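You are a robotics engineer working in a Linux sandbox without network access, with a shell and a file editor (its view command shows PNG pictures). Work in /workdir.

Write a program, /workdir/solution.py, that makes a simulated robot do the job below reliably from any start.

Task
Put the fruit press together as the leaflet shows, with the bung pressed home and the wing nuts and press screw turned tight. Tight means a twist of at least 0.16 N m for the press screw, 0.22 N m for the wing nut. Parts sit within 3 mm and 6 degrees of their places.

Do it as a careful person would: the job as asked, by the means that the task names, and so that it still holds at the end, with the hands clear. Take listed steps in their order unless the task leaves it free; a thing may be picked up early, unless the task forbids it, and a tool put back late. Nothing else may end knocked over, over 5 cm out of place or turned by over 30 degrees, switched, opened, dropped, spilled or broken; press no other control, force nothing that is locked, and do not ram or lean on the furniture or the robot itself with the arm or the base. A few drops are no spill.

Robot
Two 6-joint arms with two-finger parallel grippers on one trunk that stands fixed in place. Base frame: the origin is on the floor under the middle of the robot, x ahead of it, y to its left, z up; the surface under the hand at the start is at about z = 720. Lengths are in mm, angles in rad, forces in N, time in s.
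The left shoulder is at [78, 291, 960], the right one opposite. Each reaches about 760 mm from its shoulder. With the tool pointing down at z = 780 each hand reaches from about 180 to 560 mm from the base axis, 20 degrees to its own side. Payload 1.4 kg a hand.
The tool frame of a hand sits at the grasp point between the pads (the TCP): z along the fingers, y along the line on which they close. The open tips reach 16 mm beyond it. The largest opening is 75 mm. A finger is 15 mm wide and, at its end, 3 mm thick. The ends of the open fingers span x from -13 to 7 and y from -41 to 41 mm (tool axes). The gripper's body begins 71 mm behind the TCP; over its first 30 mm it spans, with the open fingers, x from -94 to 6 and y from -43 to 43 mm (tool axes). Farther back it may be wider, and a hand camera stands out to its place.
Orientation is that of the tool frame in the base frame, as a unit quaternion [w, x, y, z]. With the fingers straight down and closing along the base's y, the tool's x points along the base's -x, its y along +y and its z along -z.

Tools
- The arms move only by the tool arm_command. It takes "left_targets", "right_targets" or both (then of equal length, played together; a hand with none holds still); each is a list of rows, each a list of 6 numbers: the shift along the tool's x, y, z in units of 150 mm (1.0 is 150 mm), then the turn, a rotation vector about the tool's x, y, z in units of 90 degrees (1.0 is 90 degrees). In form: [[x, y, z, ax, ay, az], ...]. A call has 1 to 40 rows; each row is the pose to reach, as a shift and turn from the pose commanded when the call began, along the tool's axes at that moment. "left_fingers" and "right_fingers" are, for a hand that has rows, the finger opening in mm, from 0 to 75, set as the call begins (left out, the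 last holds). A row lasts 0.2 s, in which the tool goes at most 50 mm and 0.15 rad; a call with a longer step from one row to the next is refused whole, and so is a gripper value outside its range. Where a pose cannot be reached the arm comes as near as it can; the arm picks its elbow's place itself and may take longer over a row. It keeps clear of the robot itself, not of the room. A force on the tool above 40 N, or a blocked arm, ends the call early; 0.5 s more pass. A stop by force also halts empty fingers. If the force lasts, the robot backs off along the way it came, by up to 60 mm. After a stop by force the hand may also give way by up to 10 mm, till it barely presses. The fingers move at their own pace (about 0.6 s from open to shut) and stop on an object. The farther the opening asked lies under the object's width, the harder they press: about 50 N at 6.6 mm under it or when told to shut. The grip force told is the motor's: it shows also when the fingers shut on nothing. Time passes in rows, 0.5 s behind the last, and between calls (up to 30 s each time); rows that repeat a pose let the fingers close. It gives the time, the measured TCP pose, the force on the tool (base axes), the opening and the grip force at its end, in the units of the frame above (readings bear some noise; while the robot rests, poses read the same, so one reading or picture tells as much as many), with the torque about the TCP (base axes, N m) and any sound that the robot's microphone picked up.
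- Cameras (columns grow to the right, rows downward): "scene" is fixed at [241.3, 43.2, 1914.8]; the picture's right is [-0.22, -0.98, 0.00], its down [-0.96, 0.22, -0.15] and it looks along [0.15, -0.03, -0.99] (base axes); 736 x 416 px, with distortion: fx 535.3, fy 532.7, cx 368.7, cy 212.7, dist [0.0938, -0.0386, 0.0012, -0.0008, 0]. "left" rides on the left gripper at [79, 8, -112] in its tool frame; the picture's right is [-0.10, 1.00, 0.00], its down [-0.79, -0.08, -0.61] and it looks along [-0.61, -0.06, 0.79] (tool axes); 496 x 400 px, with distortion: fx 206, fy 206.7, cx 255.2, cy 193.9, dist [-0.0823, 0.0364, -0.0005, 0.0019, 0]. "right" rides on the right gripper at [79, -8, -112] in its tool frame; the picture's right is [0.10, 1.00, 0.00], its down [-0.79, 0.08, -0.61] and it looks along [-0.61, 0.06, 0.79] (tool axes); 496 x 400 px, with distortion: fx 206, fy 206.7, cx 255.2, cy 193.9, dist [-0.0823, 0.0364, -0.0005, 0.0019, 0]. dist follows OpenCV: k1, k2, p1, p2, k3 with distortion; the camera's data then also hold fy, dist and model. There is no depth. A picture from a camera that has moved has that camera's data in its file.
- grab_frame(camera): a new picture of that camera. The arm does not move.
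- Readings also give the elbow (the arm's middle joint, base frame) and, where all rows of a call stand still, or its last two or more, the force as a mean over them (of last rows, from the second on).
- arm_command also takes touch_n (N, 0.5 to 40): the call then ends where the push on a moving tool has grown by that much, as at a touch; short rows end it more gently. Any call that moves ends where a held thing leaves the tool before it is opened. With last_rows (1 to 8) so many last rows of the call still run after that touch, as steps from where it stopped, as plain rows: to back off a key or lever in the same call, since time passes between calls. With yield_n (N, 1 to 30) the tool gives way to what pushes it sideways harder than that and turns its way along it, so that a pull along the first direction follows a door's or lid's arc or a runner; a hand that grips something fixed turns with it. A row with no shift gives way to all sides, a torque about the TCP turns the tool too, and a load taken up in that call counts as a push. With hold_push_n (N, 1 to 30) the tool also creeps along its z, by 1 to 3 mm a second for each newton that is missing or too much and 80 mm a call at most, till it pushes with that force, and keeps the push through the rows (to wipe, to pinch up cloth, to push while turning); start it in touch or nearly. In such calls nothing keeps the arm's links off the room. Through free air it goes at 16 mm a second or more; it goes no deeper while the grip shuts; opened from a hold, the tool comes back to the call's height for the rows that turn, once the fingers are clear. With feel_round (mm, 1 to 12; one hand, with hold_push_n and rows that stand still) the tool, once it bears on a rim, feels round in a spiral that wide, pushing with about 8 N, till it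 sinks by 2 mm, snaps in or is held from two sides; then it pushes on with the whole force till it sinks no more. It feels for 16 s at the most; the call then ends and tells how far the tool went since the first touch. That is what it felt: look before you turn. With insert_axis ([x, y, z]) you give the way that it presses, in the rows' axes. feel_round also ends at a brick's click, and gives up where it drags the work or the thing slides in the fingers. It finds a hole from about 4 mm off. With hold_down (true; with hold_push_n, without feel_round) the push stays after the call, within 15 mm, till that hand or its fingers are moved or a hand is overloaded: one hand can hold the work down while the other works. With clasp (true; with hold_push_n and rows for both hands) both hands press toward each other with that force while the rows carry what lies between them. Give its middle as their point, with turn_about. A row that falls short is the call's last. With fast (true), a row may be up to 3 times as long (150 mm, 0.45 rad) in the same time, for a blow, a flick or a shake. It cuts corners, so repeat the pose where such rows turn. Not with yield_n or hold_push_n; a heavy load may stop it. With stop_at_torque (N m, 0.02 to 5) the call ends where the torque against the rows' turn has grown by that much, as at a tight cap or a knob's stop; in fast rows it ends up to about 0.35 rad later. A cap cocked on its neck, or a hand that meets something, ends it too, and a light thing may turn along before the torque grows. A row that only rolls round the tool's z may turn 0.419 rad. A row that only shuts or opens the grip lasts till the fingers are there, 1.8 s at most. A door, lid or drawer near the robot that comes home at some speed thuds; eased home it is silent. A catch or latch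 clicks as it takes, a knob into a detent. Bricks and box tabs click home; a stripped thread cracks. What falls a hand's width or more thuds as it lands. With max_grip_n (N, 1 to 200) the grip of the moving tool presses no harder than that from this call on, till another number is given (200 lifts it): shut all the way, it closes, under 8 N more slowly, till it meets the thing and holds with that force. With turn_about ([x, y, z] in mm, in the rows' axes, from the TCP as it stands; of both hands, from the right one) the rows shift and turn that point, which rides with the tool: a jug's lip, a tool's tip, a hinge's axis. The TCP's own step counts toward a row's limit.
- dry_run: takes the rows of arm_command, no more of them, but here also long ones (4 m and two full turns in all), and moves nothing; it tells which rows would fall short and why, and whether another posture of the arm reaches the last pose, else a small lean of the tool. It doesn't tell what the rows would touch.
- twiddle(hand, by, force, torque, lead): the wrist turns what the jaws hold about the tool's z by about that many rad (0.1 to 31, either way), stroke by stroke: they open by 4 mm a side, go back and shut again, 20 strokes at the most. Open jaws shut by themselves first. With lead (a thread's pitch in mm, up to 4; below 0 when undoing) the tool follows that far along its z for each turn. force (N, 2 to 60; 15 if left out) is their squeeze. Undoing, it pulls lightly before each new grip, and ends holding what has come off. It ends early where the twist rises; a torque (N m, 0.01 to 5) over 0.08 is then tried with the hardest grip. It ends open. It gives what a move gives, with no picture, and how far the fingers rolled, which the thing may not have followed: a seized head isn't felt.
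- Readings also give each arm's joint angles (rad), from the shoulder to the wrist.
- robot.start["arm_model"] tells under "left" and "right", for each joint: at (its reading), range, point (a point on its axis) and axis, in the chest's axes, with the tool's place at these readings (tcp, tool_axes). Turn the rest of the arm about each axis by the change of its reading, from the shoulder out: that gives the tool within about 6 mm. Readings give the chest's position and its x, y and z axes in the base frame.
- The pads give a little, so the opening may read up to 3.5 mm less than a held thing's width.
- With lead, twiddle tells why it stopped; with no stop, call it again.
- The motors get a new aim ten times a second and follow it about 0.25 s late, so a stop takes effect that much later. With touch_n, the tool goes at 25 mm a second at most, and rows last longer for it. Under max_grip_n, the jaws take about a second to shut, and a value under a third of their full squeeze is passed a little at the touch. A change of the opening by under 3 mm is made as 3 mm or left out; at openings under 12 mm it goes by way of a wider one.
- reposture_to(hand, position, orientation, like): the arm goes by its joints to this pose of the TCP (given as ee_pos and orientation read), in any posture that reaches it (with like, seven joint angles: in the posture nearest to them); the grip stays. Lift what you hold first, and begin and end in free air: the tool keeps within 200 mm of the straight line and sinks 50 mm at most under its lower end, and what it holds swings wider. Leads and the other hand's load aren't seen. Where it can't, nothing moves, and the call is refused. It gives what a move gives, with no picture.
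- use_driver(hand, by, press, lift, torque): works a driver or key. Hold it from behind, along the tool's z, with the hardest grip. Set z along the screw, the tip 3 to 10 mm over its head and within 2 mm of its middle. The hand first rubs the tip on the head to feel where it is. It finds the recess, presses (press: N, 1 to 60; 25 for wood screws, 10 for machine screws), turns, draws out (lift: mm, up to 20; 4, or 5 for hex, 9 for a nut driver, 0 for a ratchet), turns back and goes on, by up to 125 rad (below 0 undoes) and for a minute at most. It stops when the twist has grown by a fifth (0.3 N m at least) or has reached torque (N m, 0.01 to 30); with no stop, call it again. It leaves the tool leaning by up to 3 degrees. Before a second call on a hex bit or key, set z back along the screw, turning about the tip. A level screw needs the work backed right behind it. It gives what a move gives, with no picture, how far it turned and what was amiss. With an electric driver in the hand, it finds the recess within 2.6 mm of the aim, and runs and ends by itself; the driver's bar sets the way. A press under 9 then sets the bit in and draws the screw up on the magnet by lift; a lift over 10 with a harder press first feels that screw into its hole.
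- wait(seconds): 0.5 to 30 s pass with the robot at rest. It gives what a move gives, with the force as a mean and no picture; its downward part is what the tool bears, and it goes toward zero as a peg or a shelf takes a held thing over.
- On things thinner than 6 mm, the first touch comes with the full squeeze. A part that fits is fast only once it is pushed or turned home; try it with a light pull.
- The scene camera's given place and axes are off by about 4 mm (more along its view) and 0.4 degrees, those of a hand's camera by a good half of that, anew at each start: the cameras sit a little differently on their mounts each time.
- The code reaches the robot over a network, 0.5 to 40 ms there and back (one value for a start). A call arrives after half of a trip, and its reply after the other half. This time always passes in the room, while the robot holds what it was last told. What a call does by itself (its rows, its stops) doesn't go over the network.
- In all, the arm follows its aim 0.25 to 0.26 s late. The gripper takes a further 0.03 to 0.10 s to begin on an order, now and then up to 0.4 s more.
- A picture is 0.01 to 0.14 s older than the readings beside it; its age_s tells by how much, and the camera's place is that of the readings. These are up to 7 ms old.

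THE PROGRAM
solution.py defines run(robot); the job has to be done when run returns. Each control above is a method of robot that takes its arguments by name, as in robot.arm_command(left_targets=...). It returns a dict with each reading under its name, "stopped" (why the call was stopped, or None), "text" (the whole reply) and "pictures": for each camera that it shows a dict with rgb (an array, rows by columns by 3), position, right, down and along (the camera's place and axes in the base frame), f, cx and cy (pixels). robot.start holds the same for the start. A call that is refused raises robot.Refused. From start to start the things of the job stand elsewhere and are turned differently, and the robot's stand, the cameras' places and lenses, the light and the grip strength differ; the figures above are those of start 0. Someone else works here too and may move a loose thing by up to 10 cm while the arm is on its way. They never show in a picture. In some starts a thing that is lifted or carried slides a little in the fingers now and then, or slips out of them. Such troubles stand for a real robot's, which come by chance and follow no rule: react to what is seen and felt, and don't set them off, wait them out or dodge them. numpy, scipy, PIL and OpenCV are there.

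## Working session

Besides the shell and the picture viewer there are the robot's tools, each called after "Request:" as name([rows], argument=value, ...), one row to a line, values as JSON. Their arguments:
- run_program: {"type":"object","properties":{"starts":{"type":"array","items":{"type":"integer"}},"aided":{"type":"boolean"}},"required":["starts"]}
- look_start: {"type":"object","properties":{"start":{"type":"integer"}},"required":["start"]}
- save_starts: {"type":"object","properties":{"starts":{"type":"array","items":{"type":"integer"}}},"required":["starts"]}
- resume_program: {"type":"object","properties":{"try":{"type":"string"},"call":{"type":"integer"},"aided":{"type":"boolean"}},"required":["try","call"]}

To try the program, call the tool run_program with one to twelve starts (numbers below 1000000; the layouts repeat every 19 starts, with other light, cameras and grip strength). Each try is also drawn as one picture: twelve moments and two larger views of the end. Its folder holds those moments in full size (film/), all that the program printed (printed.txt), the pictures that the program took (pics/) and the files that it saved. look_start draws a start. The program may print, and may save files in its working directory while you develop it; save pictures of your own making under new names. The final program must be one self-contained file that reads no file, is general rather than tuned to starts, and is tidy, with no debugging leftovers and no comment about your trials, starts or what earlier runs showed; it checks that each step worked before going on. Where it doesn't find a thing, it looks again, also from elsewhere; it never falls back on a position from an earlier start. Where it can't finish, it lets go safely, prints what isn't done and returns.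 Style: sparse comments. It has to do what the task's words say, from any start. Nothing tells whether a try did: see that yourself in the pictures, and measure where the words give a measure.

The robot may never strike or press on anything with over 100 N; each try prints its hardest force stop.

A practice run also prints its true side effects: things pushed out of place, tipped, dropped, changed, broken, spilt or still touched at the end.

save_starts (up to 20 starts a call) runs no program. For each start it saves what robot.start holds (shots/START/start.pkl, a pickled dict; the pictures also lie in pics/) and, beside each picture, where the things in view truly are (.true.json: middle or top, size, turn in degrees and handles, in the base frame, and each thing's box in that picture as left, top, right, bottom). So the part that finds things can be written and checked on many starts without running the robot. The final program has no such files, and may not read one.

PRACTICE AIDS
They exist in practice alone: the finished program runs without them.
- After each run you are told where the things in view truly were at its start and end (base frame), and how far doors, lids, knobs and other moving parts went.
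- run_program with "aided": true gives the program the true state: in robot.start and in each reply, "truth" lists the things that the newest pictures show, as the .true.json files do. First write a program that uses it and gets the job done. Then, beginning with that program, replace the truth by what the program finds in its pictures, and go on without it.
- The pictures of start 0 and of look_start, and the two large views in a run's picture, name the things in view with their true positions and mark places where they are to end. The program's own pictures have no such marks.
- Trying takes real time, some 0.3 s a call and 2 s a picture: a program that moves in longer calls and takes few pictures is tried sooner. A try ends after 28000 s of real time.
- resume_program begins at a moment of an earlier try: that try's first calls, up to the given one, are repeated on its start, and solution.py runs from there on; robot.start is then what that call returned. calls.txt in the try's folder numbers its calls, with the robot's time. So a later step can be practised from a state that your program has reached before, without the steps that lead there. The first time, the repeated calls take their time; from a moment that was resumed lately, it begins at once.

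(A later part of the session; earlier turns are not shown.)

```bash
cd /workdir && ls && wc -l src/*.py && cat build.sh && cat exp/e9.py && cat dev/debug.py
```

```text
L
__pycache__
build.sh
dev
exp
pics
runs
shots
solution.py
src
start0
tmp
   144 src/a_geometry.py
    87 src/b_kinematics.py
   325 src/c_shape.py
   245 src/d_arm.py
   430 src/e_vision.py
   250 src/f_plan.py
   261 src/g_job.py
   248 src/h_carry.py
   202 src/i_turn.py
    87 src/j_steps.py
  2279 total
#!/bin/bash
# ./build.sh final | ./build.sh EXPERIMENT
cd /workdir
if [ "$1" = final ]; then cat src/*.py | grep -v '^ *dbg' > solution.py; else cat src/*.py dev/debug.py exp/$1.py > solution.py; fi
python3 -m py_compile solution.py && wc -l solution.py

def run(robot):
    h=Job(Tap(robot)); h.survey(); save_state(h,'survey.pkl')
    try:
        for name,step in (('bung',(h.fit_bung,)),('strainer',(h.fit_strainer,)),('cage',(h.fit_cage,)),('ram',(h.fit_ram,)),('beam',(h.fit_beam,)),('nut1',(h.fit_nut,1)),('nut2',(h.fit_nut,-1)),('screw',(h.fit_screw,))):
            h.attempt(*step); dbg('SAVE',name); save_state(h,name+'.pkl')
        for a in h.arms: h.park(a)
        print('done')
    except Failed as e: print(e)


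import pickle, time, os, sys
np.set_printoptions(precision=2, suppress=True, linewidth=200)
DEV = dict(n=0, calls=0, t=0.0, live=True)
def fmt(a):
    if isinstance(a, (float, np.floating)): return "%.2f" % a
    if isinstance(a, np.ndarray) and a.shape == (4, 4): return "[%.1f %.1f %.1f yaw %.1f slant %.1f]" % (*a[:3, 3], heading(a[:3, 0]), slant(a))
    if isinstance(a, np.ndarray): return str(a).replace("\n", "")
    if isinstance(a, Thing): return a.part.name + (fmt(a.pose) if a.found else "[?]")
    if isinstance(a, Arm): return a.side
    if isinstance(a, Hands): return " ".join(fmt(t) for t in a.room.things if t.part.name != "stave") + "".join("\n  %s %s" % (m.side, fmt(m.errors * np.repeat([1, 57.3, 1, 57.3], [3, 8, 3, 3]))) for m in a.arms)
    return str(a)
def dbg_quiet(on): DEV['quiet'] = on
def dbg(*a):
    if DEV.get('quiet'): return
    print("%d/%d %.0f" % (DEV["calls"], DEV["n"], DEV["t"]), *map(fmt, a), flush=True, file=DEV.get("log") or sys.stdout)
def overlay(room, v, sc=2, at=None, half=40, text="", things=None, balls=False):
    im = cv2.resize(v.rgb[:, :, ::-1].clip(0, 255).astype(np.uint8), None, fx=sc, fy=sc, interpolation=cv2.INTER_CUBIC)
    P = room.outline(v, room.known() if things is None else things)[0]
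    for p in (v.project(P) + .5) * sc - .5: cv2.circle(im, tuple(np.round(p * 8).astype(int)), 6 if sc < 3 else 8, (0, 255, 0), -1, cv2.LINE_AA, 3)
    if balls:
        for b in v.balls:
            if b[2] > 20: cv2.circle(im, tuple(((v.project(carry(v.pose, b[:3])) + .5) * sc).astype(int)), int(b[3] / b[2] * v.focal[0] * sc), (255, 200, 0), 1)
    if at is not None: im = cv2.getRectSubPix(im, (2 * half * sc, 2 * half * sc), tuple((v.project(np.array(at, float)) + .5) * sc))
    if v.mount.side != "scene": im = im[::-1, ::-1]
    im = np.ascontiguousarray(im); cv2.putText(im, str(text), (3, 18), 0, .6, (0, 255, 255), 1); return im
def dbg_view(room, v, text=""):
    cv2.imwrite(DEV.get("dir", ".") + "/o%03d.jpg" % getattr(v, "n", DEV["n"]), overlay(room, v, 3, text="%d %s" % (getattr(v, "n", DEV["n"]), text)), [1, 88])
class Tap:
    """Records every call and reply, for replay."""
    def __init__(s, robot):
        s.robot, s.start, s.Refused = robot, robot.start, robot.Refused
        DEV["log"] = open("log.txt", "w")
        s.f = open("tape.pkl", "wb"); pickle.dump(robot.start, s.f)
    def __getattr__(s, name):
        def call(**k):
            r = getattr(s.robot, name)(**k)
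            DEV["calls"] += 1; DEV["n"] += name == "grab_frame"; DEV["t"] = r.get("time", DEV["t"])
            keep = dict(r) if name == "grab_frame" else {a: b for a, b in r.items() if a != "pictures"}
            pickle.dump((name, k, keep), s.f); s.f.flush()
            if r.get("stopped") or any("reach" in a for a in r): dbg("STOPPED", r.get("stopped"), [b for a, b in r.items() if "reach" in a])
            snd = [(a, b) for a, b in r.items() if "sound" in a or "heard" in a]
            if snd: dbg("SOUND", snd)
            return r
        return call
def tilt_of(M): return "(hd %.0f tilt %.0f)" % (heading(np.cross(M[:3, 1], UP)), np.degrees(np.arctan2(M[2, 0], -M[2, 2]) * -1))
def save_state(h, name):
    th = h.room.things; ref = lambda x: None if x is None else x.side if isinstance(x, Arm) else th.index(x)
    pickle.dump(dict(things=[(t.local, ref(t.holder)) for t in th], scene=(h.scene.errors, h.scene.doubt), dev={k: DEV[k] for k in ("n", "calls", "t")},
        arms=[{k: (ref(v) if k == "cargo" else v) for k, v in vars(a).items() if k not in ("robot", "chain")} for a in h.arms],
        extra={k: v for k, v in vars(h).items() if k in ("spots",)}), open(name, "wb"))
def load_state(h, name):
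    S = pickle.load(open(name, "rb")); th = h.room.things
    ref = lambda x: None if x is None else getattr(h, x) if isinstance(x, str) else th[x]
    for t, (l, o) in zip(th, S["things"]): t.local, t.holder = l, ref(o)
    h.scene.errors, h.scene.doubt = S["scene"]; DEV.update(S["dev"]); vars(h).update(S["extra"])
    for a, d in zip(h.arms, S["arms"]): vars(a).update(d); a.cargo = ref(a.cargo)
def dbg_weigh(a, path, travelled, free):
    if a.cargo and free and travelled[1:4].all():
        u = a.strain(path, carry(a.cargo.local, a.cargo.part.middle), UP)[-1]; s = (path[-1] - a.q + a.sag) * travelled
        dbg("  weigh", a.cargo.part.name, a.cargo.part.weight + u @ s / (u @ u), "short", np.degrees(path[-1] - a.q), "sag", np.degrees(a.sag))
def resume(robot, origin, state=None):
    """origin: folder of the try that began at the start; state: pickle path."""
    t = Tap(robot)
    if "arm_model" not in t.start or "pictures" not in t.start or len(t.start["pictures"]) < 3:
        t.start = pickle.load(open('/workdir/runs/%s/tape.pkl' % origin, 'rb'))
        t.f.seek(0); t.f.truncate(); pickle.dump(t.start, t.f)
    h = Job(t); load_state(h, '/workdir/runs/' + state); return h
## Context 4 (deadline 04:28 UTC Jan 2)
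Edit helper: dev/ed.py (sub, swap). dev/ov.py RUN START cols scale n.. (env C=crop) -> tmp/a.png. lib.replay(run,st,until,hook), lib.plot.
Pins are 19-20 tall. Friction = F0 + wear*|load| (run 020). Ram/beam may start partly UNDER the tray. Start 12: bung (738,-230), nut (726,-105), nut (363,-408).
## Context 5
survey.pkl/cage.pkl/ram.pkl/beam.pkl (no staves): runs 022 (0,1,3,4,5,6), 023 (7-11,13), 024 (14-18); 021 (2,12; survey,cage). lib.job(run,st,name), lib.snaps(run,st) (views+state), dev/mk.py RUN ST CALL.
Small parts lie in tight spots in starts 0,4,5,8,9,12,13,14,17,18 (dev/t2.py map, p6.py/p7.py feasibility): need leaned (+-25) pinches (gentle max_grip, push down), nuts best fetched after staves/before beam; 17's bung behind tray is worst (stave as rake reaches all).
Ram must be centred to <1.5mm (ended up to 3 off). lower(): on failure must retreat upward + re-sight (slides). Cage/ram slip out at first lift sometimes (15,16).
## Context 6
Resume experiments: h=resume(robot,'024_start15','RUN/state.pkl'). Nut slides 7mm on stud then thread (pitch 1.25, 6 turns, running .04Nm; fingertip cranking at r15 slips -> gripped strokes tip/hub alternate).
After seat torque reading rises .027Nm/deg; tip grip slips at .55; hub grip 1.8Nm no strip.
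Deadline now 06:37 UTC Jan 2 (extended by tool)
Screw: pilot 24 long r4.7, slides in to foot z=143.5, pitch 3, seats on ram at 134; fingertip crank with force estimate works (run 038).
```

```bash
cd /workdir && cat src/a_geometry.py src/b_kinematics.py src/c_shape.py
```

```text
"""Assembles the fruit press: bung, strainer, cage, staves, ram, beam, wing nuts, press screw."""
import itertools

import cv2
import numpy as np
from scipy.spatial import ConvexHull
from scipy.spatial.transform import Rotation

TABLE = 720.0
UP = np.array([0.0, 0.0, 1.0])


class Failed(Exception):
    """A step did not work."""


# ---------------------------------------------------------------- geometry

def turn(w):
    return Rotation.from_rotvec(w).as_matrix()


def angle_axis(R):
    return Rotation.from_matrix(R).as_rotvec()


def rx(deg):
    return turn(np.multiply.outer(np.radians(deg), [1, 0, 0]))


def ry(deg):
    return turn(np.multiply.outer(np.radians(deg), [0, 1, 0]))


def rz(deg):
    return turn(np.multiply.outer(np.radians(deg), [0, 0, 1]))


def pose(R=np.eye(3), p=(0, 0, 0)):
    M = np.zeros(np.broadcast_shapes(np.shape(R)[:-2], np.shape(p)[:-1]) + (4, 4))
    M[..., :3, :3], M[..., :3, 3], M[..., 3, 3] = R, p, 1
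    return M


def shift(x=0.0, y=0.0, z=0.0):
    return pose(p=(x, y, z))


def on_table(x, y, yaw=0.0, z=0.0):
    return pose(rz(yaw), (x, y, TABLE + z))


def inv(M):
    return np.linalg.inv(M)


def carry(M, points):
    moved = np.asarray(points, float) @ np.swapaxes(M[..., :3, :3], -1, -2)
    return moved + (M[:3, 3] if M.ndim == 2 else M[..., None, :3, 3])


def nudge(d):
    return pose(turn(d[..., 3:]), d[..., :3])


def offset(M):
    return np.concatenate([M[..., :3, 3], angle_axis(M[..., :3, :3])], -1)


def between(A, B, t):
    """The pose at the fraction t of the way from A to B."""
    return A @ nudge(np.multiply.outer(t, offset(inv(A) @ B)))


def unit(v):
    return v / np.maximum(np.linalg.norm(v, axis=-1, keepdims=True), 1e-12)


def heading(v):
    return np.degrees(np.arctan2(v[1], v[0]))


def wrap(deg, period=360.0):
    return (deg + period / 2) % period - period / 2


def slant(M):
    return np.degrees(np.arccos(np.clip(M[2, 2], -1, 1)))


def pointing(yaw, tilt):
    """Fingers down, then leaned by tilt towards the heading yaw; they close level."""
    return rz(yaw) @ ry(-tilt) @ np.diag([-1.0, 1.0, -1.0])


def ngon(r, n, start=0.0):
    a = start + np.arange(n) * 2 * np.pi / n
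    return r * np.c_[np.cos(a), np.sin(a)]


def rect(w, h, x=0.0, y=0.0):
    return np.array([[-w, -h], [w, -h], [w, h], [-w, h]]) / 2 + [x, y]


def at_height(xy, z):
    return np.c_[xy, np.full(len(xy), float(z))]


def skew(v):
    return np.cross(np.eye(3), np.asarray(v)[..., None, :])


def spaced(n):
    return (np.arange(n) + 0.5) / max(n, 1) * 0.8 + 0.1


def grid(*axes):
    return np.stack(np.meshgrid(*axes, indexing="ij"), -1).reshape(-1, len(axes))


def span(half, step):
    return np.linspace(-half, half, 2 * int(np.ceil(half / step)) + 1)


def displaced(M, d):
    """M shifted by d[:3] and turned about its origin by d[3:], in base axes."""
    return pose(turn(d[..., 3:]) @ M[:3, :3], M[:3, 3] + d[..., :3])


def displacement(A, B):
    spin = angle_axis(B[..., :3, :3] @ np.swapaxes(A[..., :3, :3], -1, -2))
    return np.concatenate([B[..., :3, 3] - A[..., :3, 3], spin], -1)


def spread(x=0.0, y=0.0, z=0.0, ax=0.0, ay=0.0, az=0.0):
    """How far a pose may be off, in mm and degrees, as the columns of a matrix."""
    sizes = np.r_[x, y, z, np.radians([ax, ay, az])]
    return np.diag(sizes)[:, sizes > 0]


def spread_about(frame, M, **sizes):
    """The spread of the pose M, given along and about the axes of another frame."""
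    R, lever = frame[:3, :3], skew(M[:3, 3] - frame[:3, 3])
    return np.block([[R, -lever @ R], [0 * R, R]]) @ spread(**sizes)


# ---------------------------------------------------------------- kinematics

JOINTS = [0, 1, 3, 4, 5, 6]
SWING_ACROSS = 1.22
UPRIGHT = np.array([0, 0, 0, 0, np.pi / 2, 0])


class Chain:
    """The arm's joints as the controller knows them."""

    def __init__(self, start, side):
        model = start["arm_model"][side]
        chest = np.round(start["chest position"], -1)
        self.zero = np.array(model["at"])[JOINTS]
        self.limits = np.array(model["range"])[JOINTS]
        self.limits[0, 1] = min(self.limits[0, 1], SWING_ACROSS)
        self.points = np.array(model["point"])[JOINTS] + chest
        self.axes = unit(np.array(model["axis"])[JOINTS])
        R = Rotation.from_matrix(np.array(model["tool_axes"]).T).as_matrix()
        self.tool = pose(R, np.array(model["tcp"]) + chest)
        self.cross = skew(self.axes)
        self.cross2 = self.cross @ self.cross
        tool, points, axes = self.frames(UPRIGHT)
        self.shoulder = np.r_[points[0, :2], points[1, 2]]
        self.hand = np.sign(axes[0, 2])
        self.lead = points[1, 0] - points[0, 0]
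        self.links = np.linalg.norm(np.diff(points[1:4], axis=0), axis=1)
        self.crook = np.arctan2(*(points[3] - points[2])[::2])
        self.neck = points[4, 2] - points[3, 2]
        self.wrist = np.array([points[3, 0] - tool[0, 3], 0, points[4, 2] - tool[2, 3], 1])

    def frames(self, q):
        """Tool pose, joint points and joint axes, for any stack of joint readings."""
        d = (np.asarray(q) - self.zero)[..., None, None]
        steps = np.eye(3) + np.sin(d) * self.cross + (1 - np.cos(d)) * self.cross2
        R, p = np.broadcast_to(np.eye(3), steps.shape[:-3] + (3, 3)), 0.0
        points, axes = [], []
        for j in range(6):
            points.append(R @ self.points[j] + p)
            axes.append(R @ self.axes[j])
            R = R @ steps[..., j, :, :]
            p = points[-1] - R @ self.points[j]
        return pose(R, p) @ self.tool, np.stack(points, -2), np.stack(axes, -2)

    def fk(self, q):
        return self.frames(q)[0]

    def jacobian(self, q, point=None):
        M, points, axes = self.frames(q)
        point = M[..., :3, 3] if point is None else point
        lever = np.cross(axes, point[..., None, :] - points)
        return np.swapaxes(np.concatenate([lever, axes], -1), -1, -2)

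    def ik(self, goals):
        """Joint angles for a stack of tool poses; out of reach, the elbow is bent the wrong way."""
        wx, wy, wz = np.moveaxis((goals @ self.wrist)[..., :3] - self.shoulder, -1, 0)
        swing = np.arctan2(wy, wx)
        c, s = np.cos(swing)[..., None], np.sin(swing)[..., None]
        out = c * goals[..., 0, :3] + s * goals[..., 1, :3]
        side = c * goals[..., 1, :3] - s * goals[..., 0, :3]
        pitch = np.arctan2(-out[..., 2], -goals[..., 2, 2]) + np.pi
        r = np.hypot(wx, wy) - self.lead - self.neck * np.sin(pitch)
        h = wz - self.neck * np.cos(pitch)
        a, b = self.links
        fold = (r * r + h * h - a * a - b * b) / (2 * a * b)
        bend = np.arccos(np.clip(fold, -1, 1))
        lift = np.arctan2(r, h) - np.arctan2(b * np.sin(bend), a + b * np.cos(bend))
        elbow = bend - self.crook - np.maximum(fold - 1, 0)
        yaw = np.pi / 2 - self.hand * np.arcsin(np.clip(side[..., 2], -1, 1))
        roll = self.hand * np.arctan2(side[..., 0], side[..., 1])
        return np.stack([self.hand * swing, lift, elbow, pitch - lift - elbow, yaw, roll], -1)

    def margin(self, q):
        """Least angle left to a joint's end; a nearly straight elbow counts as one."""
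        room = np.minimum(q - self.limits[:, 0], self.limits[:, 1] - q)
        return np.minimum(room.min(-1), q[..., 2] - 0.42)

    def loads(self, q):
        """The weight of the hand and the links as a torque on each joint, N m."""
        M, points, axes = self.frames(q)
        shoulder, elbow, wrist = (points[..., j, :] for j in (1, 2, 3))
        masses = ((0.35, (M @ (-44, 0, -165, 1))[..., :3], 6), (0.6, (M @ (-40, 0, -95, 1))[..., :3], 6),
                  (0.4, wrist, 3), (0.9, (elbow + wrist) / 2, 3), (1.3, (shoulder + elbow) / 2, 2))
        return sum(-9.81e-3 * kg * np.cross(axes, centre[..., None, :] - points)[..., 2] * (np.arange(6) < joints)
                   for kg, centre, joints in masses)


# ---------------------------------------------------------------- the parts

class Part:
    """A part's edges for the cameras, its solids that hide things, its bulk and its holds."""

    def __init__(self, name, colour, period, face, weight=0.0):
        self.name, self.colour, self.period, self.weight = name, colour, period, weight
        self.points, self.tangents, self.cones, self.solids = [], [], [], []
        self.bulk, self.holds, self.pinches, self.twists, self.pitch = [], [], [], [], 0.0
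        self.alike, self.telltale = [], np.zeros((0, 3))
        self.rests = [(np.eye(4), period, face)]
        self.frame = np.eye(4)

    def line(self, a, b, n):
        a, b = carry(self.frame, [a, b])
        self.points.append(a + np.outer(spaced(n), b - a))
        self.tangents.append(np.tile(unit(b - a), (n, 1)))

    def loop(self, corners, n):
        for a, b, k in zip(corners, np.roll(corners, -1, 0), np.resize(n, len(corners))):
            self.line(a, b, k)

    def circle(self, z, r, n, x=0.0, y=0.0):
        ring = ngon(1, n, 0.1)
        self.points.append(carry(self.frame, at_height(ring * r + [x, y], z)))
        self.tangents.append(at_height(ring[:, ::-1] * [-1, 1], 0) @ self.frame[:3, :3].T)

    def solid(self, outline, z0, z1, top=None):
        top = outline if top is None else top
        self.solids.append(carry(self.frame, np.r_[at_height(outline, z0), at_height(top, z1)]))

    def prism(self, outline, z0, z1, around, upright):
        self.solid(outline, z0, z1)
        self.loop(at_height(outline, z0), around)
        self.loop(at_height(outline, z1), around)
        for corner in outline:
            self.line([*corner, z0], [*corner, z1], upright)

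    def cone(self, z0, z1, r0, r1, n, x=0.0, y=0.0):
        self.solid(ngon(r0, 16) + [x, y], z0, z1, ngon(r1, 16) + [x, y])
        if n:
            self.cones.append((*carry(self.frame, [[x, y, z0], [x, y, z1]]), r0, r1, n))

    def box(self, w, h, z0, z1, x=0.0, y=0.0, corner=0.0, wall=1e3):
        centre = self.frame @ shift(x, y, (z0 + z1) / 2)
        self.bulk.append((centre, (w / 2, h / 2, (z1 - z0) / 2, corner, wall)))

    def drum(self, r, z0, z1, x=0.0, y=0.0, wall=1e3):
        self.box(2 * r, 2 * r, z0, z1, x, y, r, wall)

    def rod(self, r, z0, z1, n, ends, x=0.0, y=0.0):
        self.cone(z0, z1, r, r, n, x, y)
        self.drum(r, z0, z1, x, y)
        for z, k in zip((z0, z1), ends):
            if k:
                self.circle(z, r, k, x, y)

    def slab(self, w, h, z0, z1, around, upright, x=0.0, y=0.0):
        self.prism(rect(w, h, x, y), z0, z1, around, upright)
        self.box(w, h, z0, z1, x, y)

    def hold(self, centre, yaws, width, cost=0.0):
        """The pads may close on centre, along each of these headings."""
        self.holds += [(self.frame @ pose(rz(yaw - 90), centre), width, cost) for yaw in yaws]

    def rest(self, R, period, face):
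        """A way to lie on the table; face is the height at which it shows most."""
        corners = np.vstack(self.solids) @ R.T
        low, high = corners.min(0), corners.max(0)
        self.rests.append((pose(R, -np.r_[(low + high)[:2] / 2, low[2]]), period, face))

    def finish(self):
        self.points, self.tangents = np.vstack(self.points), np.vstack(self.tangents)
        self.planes = [np.unique(ConvexHull(v).equations.round(4), axis=0) for v in self.solids]
        self.centres = np.array([(v.min(0) + v.max(0)) / 2 for v in self.solids])
        self.radii = np.array([np.linalg.norm(v - c, axis=1).max() for v, c in zip(self.solids, self.centres)])
        corners = np.vstack(self.solids)
        self.corners = corners[ConvexHull(corners).vertices]
        self.middle = (corners.min(0) + corners.max(0)) / 2
        self.size = np.linalg.norm(corners - self.middle, axis=1).max()
        self.small = self.size < 30
        rng, areas = np.random.default_rng(0), np.array([ConvexHull(v).area for v in self.solids])
        picks = rng.choice(len(areas), 60, p=areas / areas.sum())
        self.spots = np.array([rng.dirichlet(np.full(len(self.solids[k]), 0.15)) @ self.solids[k] for k in picks])
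        return self

    def edges(self, eye):
        """Edge points and directions, with the outlines of round parts as seen from eye."""
        points, tangents = [self.points], [self.tangents]
        for a, b, r0, r1, n in self.cones:
            z = unit(b - a)
            height = (eye - a) @ z
            out = eye - a - height * z
            c = np.clip((r0 + (r1 - r0) * height / np.linalg.norm(b - a)) / np.linalg.norm(out), -1, 1)
            for side in (-1, 1):
                radial = c * unit(out) + side * np.sqrt(1 - c * c) * np.cross(z, unit(out))
                p, q = a + r0 * radial, b + r1 * radial
                points.append(p + np.outer(spaced(n), q - p))
                tangents.append(np.tile(unit(q - p), (n, 1)))
        return np.vstack(points), np.vstack(tangents)

    def hides(self, eye, points):
        sight = points - eye
        near = pierced(sight, self.centres - eye, self.radii)
        hidden = np.zeros(len(points), bool)
        for k in np.flatnonzero(near.any(0)):
            rays, planes = np.flatnonzero(near[:, k] & ~hidden), self.planes[k]
            rate = sight[rays] @ planes[:, :3].T
            t = -(planes[:, :3] @ eye + planes[:, 3] + 0.3) / np.where(np.abs(rate) < 1e-9, 1e-9, rate)
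            enter = np.where(rate <= -1e-9, t, 0).max(1, initial=0)
            hidden[rays] = enter < np.where(rate > -1e-9, t, 1).min(1, initial=1)
        return hidden


def pierced(sight, centres, radii):
    """Which lines of sight from the origin pass through which balls."""
    along = np.clip(unit(sight) @ centres.T, 0, np.linalg.norm(sight, axis=1)[:, None])
    return (centres ** 2).sum(1) + along * (along - 2 * unit(sight) @ centres.T) < radii ** 2


FLOOR, SHOULDER, BEAM_TOP, STUD_TOP = 26.0, 154.0, 169.5, 184.0
POST, PIN, DRAIN = 100.0, 73.0, -76.4
SLOTS = [pose(rz(15 + 30 * k)) @ shift(56) for k in range(12)]
POCKETS = [shift(44 * i, 42 * j, 4) for i in (-1, 0, 1) for j in (1.5, 0.5, -0.5, -1.5)]
AROUND = np.arange(0, 180, 15)


def make_base():
    base = Part("base", "steel", 360, 30)
    base.rod(92.4, 19, FLOOR, 0, (48, 0))
    base.circle(37.5, 92.4, 48)
    base.circle(37.5, 88.7, 48)
    base.drum(92.4, 18, 37.5, wall=4)
    outer, inner = ngon(92.4, 24), ngon(88.7, 24)
    for k in range(24):
        base.solid(np.array([outer[k], outer[k - 1], inner[k], inner[k - 1]]), FLOOR, 37.5)
    base.circle(FLOOR, 6.5, 16, x=DRAIN)
    for y in (-PIN, 0, PIN):
        base.rod(3.1, FLOOR, FLOOR + 17, 3, (0, 0), y=y)
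    for side in (-1, 1):
        base.rod(7, 16.5, SHOULDER, 16, (0, 8), y=side * POST)
        base.rod(4, SHOULDER, STUD_TOP, 5, (0, 6), y=side * POST)
        base.slab(46, 49.5, 0, 16.5, 6, 2, y=side * 94.75)
    base.slab(176, 41, 0, 15.5, [0, 6], 2)
    return base.finish()


def make_leaflet():
    leaflet = Part("leaflet", "cream", 360, 0)
    leaflet.frame = pose(ry(30))
    leaflet.loop(np.array([[0, -210, 0], [0, 210, 0], [0, 210, 297], [0, -210, 297.0]]), [24, 16])
    for y, z in grid(np.arange(-175, 176, 70), [0, 100, 200]):
        leaflet.solid(rect(2, 76, 1, y), z - 4, z + 100)
    leaflet.box(60, 426, 0, 300, 28)
    return leaflet.finish()


def make_rack():
    rack = Part("rack", "brown", 180, 29)
    rack.slab(131.6, 175.7, 0, 29, 16, 3)
    return rack.finish()


def make_block():
    block = Part("block", "brown", 90, 45)
    block.slab(51.6, 51.6, 0, 50, 6, 5)
    block.circle(50, 7.3, 8)
    return block.finish()


def make_stave():
    stave = Part("stave", "wood", 180, 50)
    stave.slab(10, 20, 2, 96, [0, 2], 8)
    for z0, z1 in ((96, 98), (2, 0)):
        stave.solid(rect(10, 20), z0, z1, rect(7, 17))
        stave.loop(at_height(rect(7, 17), z1), [2, 5])
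    stave.box(7, 17, 0, 98)
    stave.hold((0, 0, 88), [90], 20)
    stave.hold((0, 0, 88), [0], 10)
    stave.rests = []
    stave.rest(ry(90), 180, 9)
    stave.rest(rx(90), 180, 15)
    return stave.finish()


def make_beam():
    beam = Part("cross beam", "red", 180, 14, 2.6)
    beam.slab(232, 32, 0, 15.5, [24, 4], 2)
    beam.rod(14.1, 15.5, 26, 1, (0, 20))
    beam.circle(26, 7.2, 12)
    for x in (-POST, POST):
        beam.circle(15.5, 4.6, 12, x=x)
    beam.hold((0, 0, 10), [90], 32)
    beam.pinches = [(shift(x, 0, 10), 32, abs(x) / 50) for x in (-85, -65, -45, -25, 25, 45, 65, 85)]
    return beam.finish()


def make_cage():
    cage = Part("basket cage", "red", 180, 45, 2.6)
    slope = np.tan(np.radians(15))
    rib = np.array([[50.5, 10.7], [61.4, 10.7]])
    rib = np.r_[rib, (rib[::-1] * [1, -1]) @ rz(30)[:2, :2].T]
    for k in range(12):
        cage.frame = pose(rz(15 + 30 * k))
        for z0, z1 in ((0, 13), (59.7, 72)):
            cage.solid(rib, z0, z1)
            for a, b in ((47, 50.5), (61.4, 65.1)):
                cage.solid(np.array([[a, -a * slope], [a, a * slope], [b, b * slope], [b, -b * slope]]), z0, z1)
            for r, z in itertools.product((47, 65.1), (z0, z1)):
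                cage.line([r, -r * slope, z], [r, r * slope, z], 2)
            cage.loop(at_height(rect(10.9, 21.4, 55.95), z1 - 0.5), [1, 2])
        if k % 3 == 2:
            cage.prism(rib, 13, 59.7, 0, 4)
        cage.hold((56, 0, 66), [0], 18.1)
    cage.frame, cage.alike = np.eye(4), list(pose(rz([30, 60, 90, 120, 150])))
    cage.drum(66.5, 0, 72, wall=19.5)
    for x in (-PIN, PIN):
        cage.rod(9, 0, 6, 0, (12, 12), x=x)
        cage.circle(6, 4.5, 12, x=x)
    lug = at_height(ngon(6.8, 12)[[-3, -2, -1, 0, 1, 2, 3]] + [PIN, 0], 6.5)
    cage.telltale = np.r_[lug, lug * [-1, -1, 1]]
    return cage.finish()


def make_strainer():
    strainer = Part("strainer disc", "steel", 0, 4, 0.8)
    strainer.rod(45.3, 0, 3.4, 0, (0, 48))
    strainer.rod(17, 3.4, 20, 3, (20, 20))
    strainer.circle(20, 3.8, 10)
    strainer.hold((0, 0, 14), AROUND, 34)
    return strainer.finish()


def make_ram():
    ram = Part("press ram", "wood", 0, 15, 1.0)
    ram.rod(45.4, 0, 15.6, 2, (40, 40))
    ram.rod(14.8, 15.6, 88, 10, (0, 20))
    ram.hold((0, 0, 76), AROUND, 29.6)
    return ram.finish()


def make_bung():
    bung = Part("bung", "cream", 0, 12)
    profile = ((0, 4.8), (1.5, 6.1), (7.2, 6.1), (7.3, 9), (11, 9), (14.7, 7.2), (21.6, 7.2), (25.4, 9), (31.6, 9))
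    for ((z0, r0), (z1, r1)), n in zip(zip(profile, profile[1:]), (0, 3, 0, 2, 2, 3, 2, 3)):
        bung.cone(z0, z1, r0, r1, n)
    for z, r, n in ((0, 4.8, 10), (7.2, 9, 14), (31.6, 8.6, 14)):
        bung.circle(z, r, n)
    bung.drum(6.1, 0, 7.2)
    bung.drum(9, 7.2, 31.6)
    bung.hold((0, 0, 27.5), AROUND, 18)
    bung.rests, bung.alike = [], [pose(rx(180), 31.6 * UP)]
    bung.rest(ry(90), 360, 11)
    return bung.finish()


def make_nut():
    nut = Part("wing nut", "brass", 180, 12)
    nut.rod(8.4, 0, 11, 3, (14, 14))
    nut.circle(0, 4.5, 8)
    nut.circle(11, 4.5, 8)
    wing = np.array([[9, 0.5], [20, 11], [20, 18], [17, 21], [12, 19.3], [7, 10.5]])
    for yaw in (0, 180):
        nut.frame = pose(rz(yaw) @ rx(90))
        nut.prism(wing, -1.8, 1.8, [5, 3, 2, 3, 4, 0], 0)
        nut.box(11, 16, -1.8, 1.8, 14.5, 13)
    nut.frame = np.eye(4)
    nut.hold((0, 0, 14.5), [0], 40)
    nut.hold((0, 0, 14.5), [-15, 15], 39.6, 0.6)
    nut.alike = list(pose(rz([-30, -15, 15, 30])))
    nut.twists, nut.pitch = [(pose(rz(90), 15 * UP), 40), (shift(z=9), 16.8)], 1.25
    nut.rest(rx(90), 360, 10)
    return nut.finish()


def make_screw():
    screw = Part("press screw", "black", 180, 96, 1.0)
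    screw.rod(4.7, 0, 24, 8, (8, 0))
    screw.rod(6, 24, 80, 6, (0, 0))
    screw.rod(10.8, 80, 102, 4, (16, 16))
    screw.hold((0, 0, 92), [90], 21.6)
    screw.twists, screw.pitch = [(shift(z=92), 21.6)], 3.0
    for yaw in (0, 180):
        screw.frame = pose(rz(yaw) @ ry(90), (0, 0, 92.4))
        screw.rod(6.4, 10, 42, 8, (0, 10))
    screw.frame = np.eye(4)
    return screw.finish()


class Thing:
    """A part in the room. It may ride on another thing or in a hand."""

    def __init__(self, part, local=None, holder=None):
        self.part, self.local, self.holder = part, local, holder
        self.last_seen = self.last_place = None
        self.sought = False

    @property
    def found(self):
        return self.local is not None and (not isinstance(self.holder, Thing) or self.holder.found)

    @property
    def pose(self):
        return self.local if self.holder is None else self.holder.pose @ self.local

    @property
    def middle(self):
        return carry(self.pose, self.part.middle)

    @property
    def corners(self):
        return carry(self.pose, self.part.corners)

    def put(self, where, holder=None):
        self.holder = holder
        self.local = where if holder is None else inv(holder.pose) @ where

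    def lose(self):
        self.last_seen, self.last_place = self.middle, (self.local, self.holder)
        self.local, self.holder, self.sought = None, None, False

    def rides(self, other):
        return self is other or isinstance(self.holder, Thing) and self.holder.rides(other)
```

```bash
cd /workdir && cat src/d_arm.py
```

```text
# ---------------------------------------------------------------- the arms

STIFFNESS = np.array([80.0, 80.0, 80.0, 9.5, 9.5, 9.5])
FRICTION = np.radians([0.38, 0.42, 0.42, 0.61, 0.68, 0.65])
# Angles for each N m of load: the friction that it adds, and by how much the motors overbear it.
RUB = np.radians([0.107, 0.107, 0.107, 0.55, 0.8, 0.7])
YIELD = np.radians([0, 0.018, 0.035, 0.05, 0.64, 0])
TRAIL = np.radians([0.2, 0.07, 0.03, 0.04, 0.1, 0.06])
PLAY = np.radians([0, 0, 0, 0.13, 0.12, 0.2])
FLEX = np.radians([0, 0, 0, 0.42, 0, 0])
DROOP = np.radians([0, 0.3, 0.1, 0, 0, 0])


def finger_balls():
    """x, y, z and radius, with y from the pad."""
    balls = []
    for z in (14.5, 11, 7, 3, -2, -8, -15, -24, -35, -47):
        r = np.interp(-z, [-16, 0, 20, 40, 55], [2.6, 5, 12, 20, 26]) / 2
        far = np.interp(-z, [-16, 0, 18, 35, 48], [-5, -15, -35, -60, -94])
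        n = min(int((8 - far) / (2 * r)) + 1, 5)
        balls += [(x, r, z, r) for x in np.linspace(far + r, 8 - r, n)]
    return np.array(balls)


FINGER = np.r_[finger_balls(), [(x, 17, -68, 15) for x in (-80, -55, -30, -5)]]
PALM = np.array([(x, y, -74, 15) for x in (-80, -55, -30, -5) for y in (-32, -11, 11, 32)]
                + [(-44, 0, z, 33) for z in (-105, -130, -155)])


def camera_pose(picture):
    axes = np.array([picture["right"], picture["down"], picture["along"]]).T
    return pose(Rotation.from_matrix(axes).as_matrix(), picture["position"])


class Mount:
    """The fixed camera's error of place, learnt from what it sees."""

    jitter = spread(0.05, 0.05, 0.05, 0.003, 0.003, 0.003)
    correction = np.eye(4)

    def __init__(self, picture):
        self.side = "scene"
        self.given = camera_pose(picture)
        self.errors = np.zeros(6)
        self.doubt = np.diag(np.r_[4, 4, 6, np.radians([0.3] * 3)] ** 2)

    def camera(self, q, errors):
        return displaced(self.given, errors)


class Arm:
    """An arm with soft joints. Its errors of stand, joints and camera are learnt from its pictures."""

    jitter = spread(0.8, 0.8, 0.8, 0.12, 0.12, 0.12)

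    def __init__(self, robot, side):
        self.robot, self.side = robot, side
        self.sign = 1 if side == "left" else -1
        self.chain = Chain(robot.start, side)
        self.errors = np.radians(-0.6) * np.eye(17)[4]
        self.doubt = np.diag(np.r_[6, 6, 6, np.radians([0.65, 0.65, 0.35, 0.15, 0.25, 1.9, 1.5, 2.5]),
                                   2, 2, 2, np.radians([0.15, 0.15, 0.15])] ** 2)
        self.way, self.slack, self.sag = np.zeros(6), np.zeros(6), np.zeros(6)
        self.friction, self.heard = FRICTION.copy(), []
        self.note(robot.start)
        self.aim = self.motors.copy()
        self.lens = inv(self.chain.fk(self.motors)) @ camera_pose(robot.start["pictures"][side])
        x, y, z = self.lens[:3, 3]
        self.stalk = np.array([(s * x, y, z - 9, 8) for s in (0, 0.2, 0.4, 0.6, 0.8)] + [(x + 8, y, z - 9, 17)])
        self.correction = np.eye(4)
        self.cargo = None
        self.aligned = False

    def note(self, reply):
        q = np.array(reply[self.side + "_joint angles"])[JOINTS]
        J, rounding = self.chain.jacobian(q)[:3], reply[self.side + "_ee_pos"] - self.chain.fk(q)[:3, 3]
        self.motors = q + J.T @ np.linalg.solve(J @ J.T + 5e3 * np.eye(3), rounding)
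        self.gap = reply[self.side + "_finger_gap"]
        self.force = np.array(reply.get(self.side + "_mean force", reply[self.side + "_contact_force"]))
        self.torque = np.array(reply[self.side + "_ft_torque"])
        self.heard += [reply["heard"]] if reply.get("heard") else []

    @property
    def q(self):
        return self.motors - TRAIL * self.slack

    @property
    def pose(self):
        return self.tool(self.q)

    @property
    def foot(self):
        """The middle of the underside of the held thing, in the tool frame."""
        return self.cargo.local[:3, 3]

    def stand(self, errors):
        centre = pose(p=self.chain.shoulder)
        return centre @ nudge(errors[:6]) @ inv(centre)

    def bend(self, q, errors):
        load = self.chain.loads(q)
        return np.r_[0, errors[6:11]] + DROOP + FLEX * load + PLAY * np.tanh(load / 0.05)

    def camera(self, q, errors):
        return self.stand(errors) @ self.chain.fk(q + self.bend(q, errors)) @ self.lens @ nudge(errors[11:])

    def tool(self, q):
        return self.correction @ self.stand(self.errors) @ self.chain.fk(q + self.bend(q, self.errors))

    def solve(self, goals, exact=True):
        links = self.chain.ik(inv(self.correction @ self.stand(self.errors)) @ goals)
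        q = links - np.r_[0, self.errors[6:11]]
        for _ in range(2 * exact):
            q = links - self.bend(q, self.errors)
        return q

    def hand_balls(self, gap):
        """Balls that fill the hand, in the tool frame, for one or more openings."""
        half = np.asarray(gap, float)[..., None, None] / 2
        finger = FINGER + half * [0, 1, 0, 0]
        fixed = np.broadcast_to(np.r_[PALM, self.stalk], finger.shape[:-2] + (len(PALM) + len(self.stalk), 4))
        return np.concatenate([finger, finger * [1, -1, 1, 1], fixed], -2)

    def link_balls(self, q):
        points = carry(self.stand(self.errors), self.chain.frames(q)[1])
        shoulder, elbow, wrist, yaw, roll = (points[..., j, :] for j in range(1, 6))
        centres = [a + t * (b - a) for a, b in ((shoulder, elbow), (elbow, wrist)) for t in (0.2, 0.4, 0.6, 0.8, 1)]
        centres = np.stack(centres + [(wrist + yaw) / 2, yaw, roll], -2)
        return np.concatenate([centres, np.full(centres.shape[:-1] + (1,), 42.0)], -1)

    def balls(self, q, gap, tools=None):
        hand = self.hand_balls(gap)
        centres = carry(self.tool(q) if tools is None else tools, hand[..., :3])
        radii = np.broadcast_to(hand[..., 3:], centres.shape[:-1] + (1,))
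        return np.concatenate([np.concatenate([centres, radii], -1), self.link_balls(q)], -2)

    def send(self, aims, fingers=None, **options):
        """Plays joint aims as rows."""
        poses = [self.chain.fk(self.aim)]
        for goal in self.chain.fk(np.array(aims)):
            step = offset(inv(poses[-1]) @ goal)
            n = int(max(np.linalg.norm(step[:3]) / 48, np.linalg.norm(step[3:]) / 0.145)) + 1
            poses += list(between(poses[-1], goal, np.arange(1, n + 1) / n))
        if fingers is not None:
            options[self.side + "_fingers"] = float(np.clip(fingers, 0, 75))
        for i in range(0, len(poses) - 1, 40):
            rows = offset(inv(poses[i]) @ np.array(poses[i + 1:i + 41])) / np.repeat([150, np.pi / 2], 3)
            reply = self.robot.arm_command(**{self.side + "_targets": rows.tolist()}, **options)
            self.note(reply)
            if reply["stopped"] or any("reach" in key for key in reply):
                self.reset()
                raise Failed("the arm was stopped")
        self.aim = np.array(aims[-1])

    def reset(self):
        """Tells the arm to stay where it is, so that its aim is known again."""
        self.aim, self.way = self.motors.copy(), np.zeros(6)
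        here = self.chain.fk(self.aim)
        try:
            self.note(self.robot.reposture_to(
                hand=self.side, position=here[:3, 3].tolist(), like=np.insert(self.aim, 2, 0).tolist(),
                orientation=np.roll(Rotation.from_matrix(here[:3, :3]).as_quat(), 1).tolist()))
        except self.robot.Refused:
            pass

    def strain(self, path, point, force):
        """By how much the joints' aims must lead for a point of the tool to bear on something."""
        levers = self.chain.jacobian(path, carry(self.chain.fk(path), [point])[:, 0])
        return (1e-3 * np.asarray(force)[..., None] * levers[:, :3]).sum(1) / STIFFNESS

    def follow(self, path, push=None, free=True, rest=1, **options):
        """Goes through joint poses, one a row, leading the joints by their friction, the load and the push."""
        path = np.array(path)
        strain = self.strain(path, *push) if push else np.zeros_like(path)
        if self.cargo:
            strain += self.strain(path, carry(self.cargo.local, self.cargo.part.middle), self.cargo.part.weight * UP)
        path, strain = (np.r_[rows, [rows[-1]] * rest] for rows in (path, strain))
        before, loads = self.motors, self.chain.loads(path)
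        aims = path + self.sag + strain - YIELD * loads
        leads = self.friction + TRAIL + RUB * np.abs(strain * STIFFNESS - loads)
        for aim, lead, step in zip(aims, leads, np.diff(path, axis=0, prepend=[self.q])):
            self.way = np.clip(self.way + step / 0.001, -1, 1)
            aim += self.way * lead
        recent = np.r_[[self.q], path][-rest - 6:]
        travelled = np.abs(recent[-1] - recent[0]) > 0.015
        self.send(aims, **options)
        self.slack = np.where(travelled, self.way, np.clip(self.slack + (self.motors - before) / TRAIL, -1, 1))
        dbg_weigh(self, path, travelled, free)
        if free:
            short = np.clip(path[-1] - self.q, -0.015, 0.015) * (np.abs(self.way) > 0.99)
            self.sag = np.clip(0.9 * self.sag + 0.3 * short, -0.012, 0.012)
            self.friction += 0.06 * travelled * self.way * short

    def sweep(self, corners, pace=40.0, **options):
        """Goes through corners in joint space, easing in and out."""
        corners = np.array([self.q, *corners])
        fine = np.vstack([np.linspace(a, b, 12, endpoint=False) for a, b in zip(corners, corners[1:])] + [corners[-1:]])
        poses = self.chain.fk(fine)
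        steps = offset(inv(poses[:-1]) @ poses[1:])
        rows = np.maximum(np.linalg.norm(steps[:, :3], axis=1), 300 * np.linalg.norm(steps[:, 3:], axis=1)) / pace
        length = np.r_[0, np.cumsum(rows + 1e-9)]
        n = int(length[-1] + 2.5)
        speed = np.minimum(1, np.minimum((np.arange(n) + 1) / 2, (n - np.arange(n)) / 3.5))
        marks = np.cumsum(speed) / speed.sum() * length[-1]
        self.follow(np.transpose([np.interp(marks, length, joint) for joint in fine.T]), **options)

    def line(self, goal, pace=12.0, **options):
        n = 4 + int(6 * np.linalg.norm(displacement(self.pose, goal)[3:]))
        path = self.solve(between(self.pose, goal, np.arange(1, n + 1) / n))
        if self.chain.margin(path).min() < -0.1:
            raise Failed("the way is out of reach")
        self.sweep(path, pace, **options)

    def miss(self, goal, point=(0, 0, 0)):
        return carry(goal, point) - carry(self.pose, point)

    def settle(self, goal, within=0.8, point=(0, 0, 0), tries=4, free=True):
        """Creeps on till the point of the tool is where the goal has it."""
        for _ in range(tries):
            error = np.r_[self.miss(goal, point), displacement(self.pose, goal)[3:]] * np.repeat([1, 80], 3)
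            if np.linalg.norm(error[:2]) < within and np.abs(error[2:]).max() < 2 * within:
                return
            J = self.chain.jacobian(self.q, carry(self.pose, point)) * np.repeat([1, 80], 3)[:, None]
            options = []
            for used in itertools.product((False, True), repeat=6):
                step = np.zeros(6)
                step[list(used)] = np.linalg.lstsq(J[:, list(used)], error, rcond=None)[0]
                left = ((error - J @ step) ** 2 @ [1, 1, 0.25, 1, 1, 1]
                        + (0.002 * J[:, list(used)]).T ** 2 @ [1, 1, 0.25, 1, 1, 1] @ np.ones(sum(used)))
                options.append((left, step))
            step = min(options, key=lambda option: option[0])[1]
            if not step.any():
                return
            self.way[step == 0] *= 0.5
            self.follow([self.q + step], free=free, rest=2)

    def relax(self, fingers=None, **options):
        """Takes the spring out of the joints."""
        self.way = np.zeros(6)
        self.send([self.motors + self.sag - YIELD * self.chain.loads(self.q)] * 2, fingers, **options)

    def fingers(self, opening, **options):
        self.send([self.aim], opening, **options)
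```

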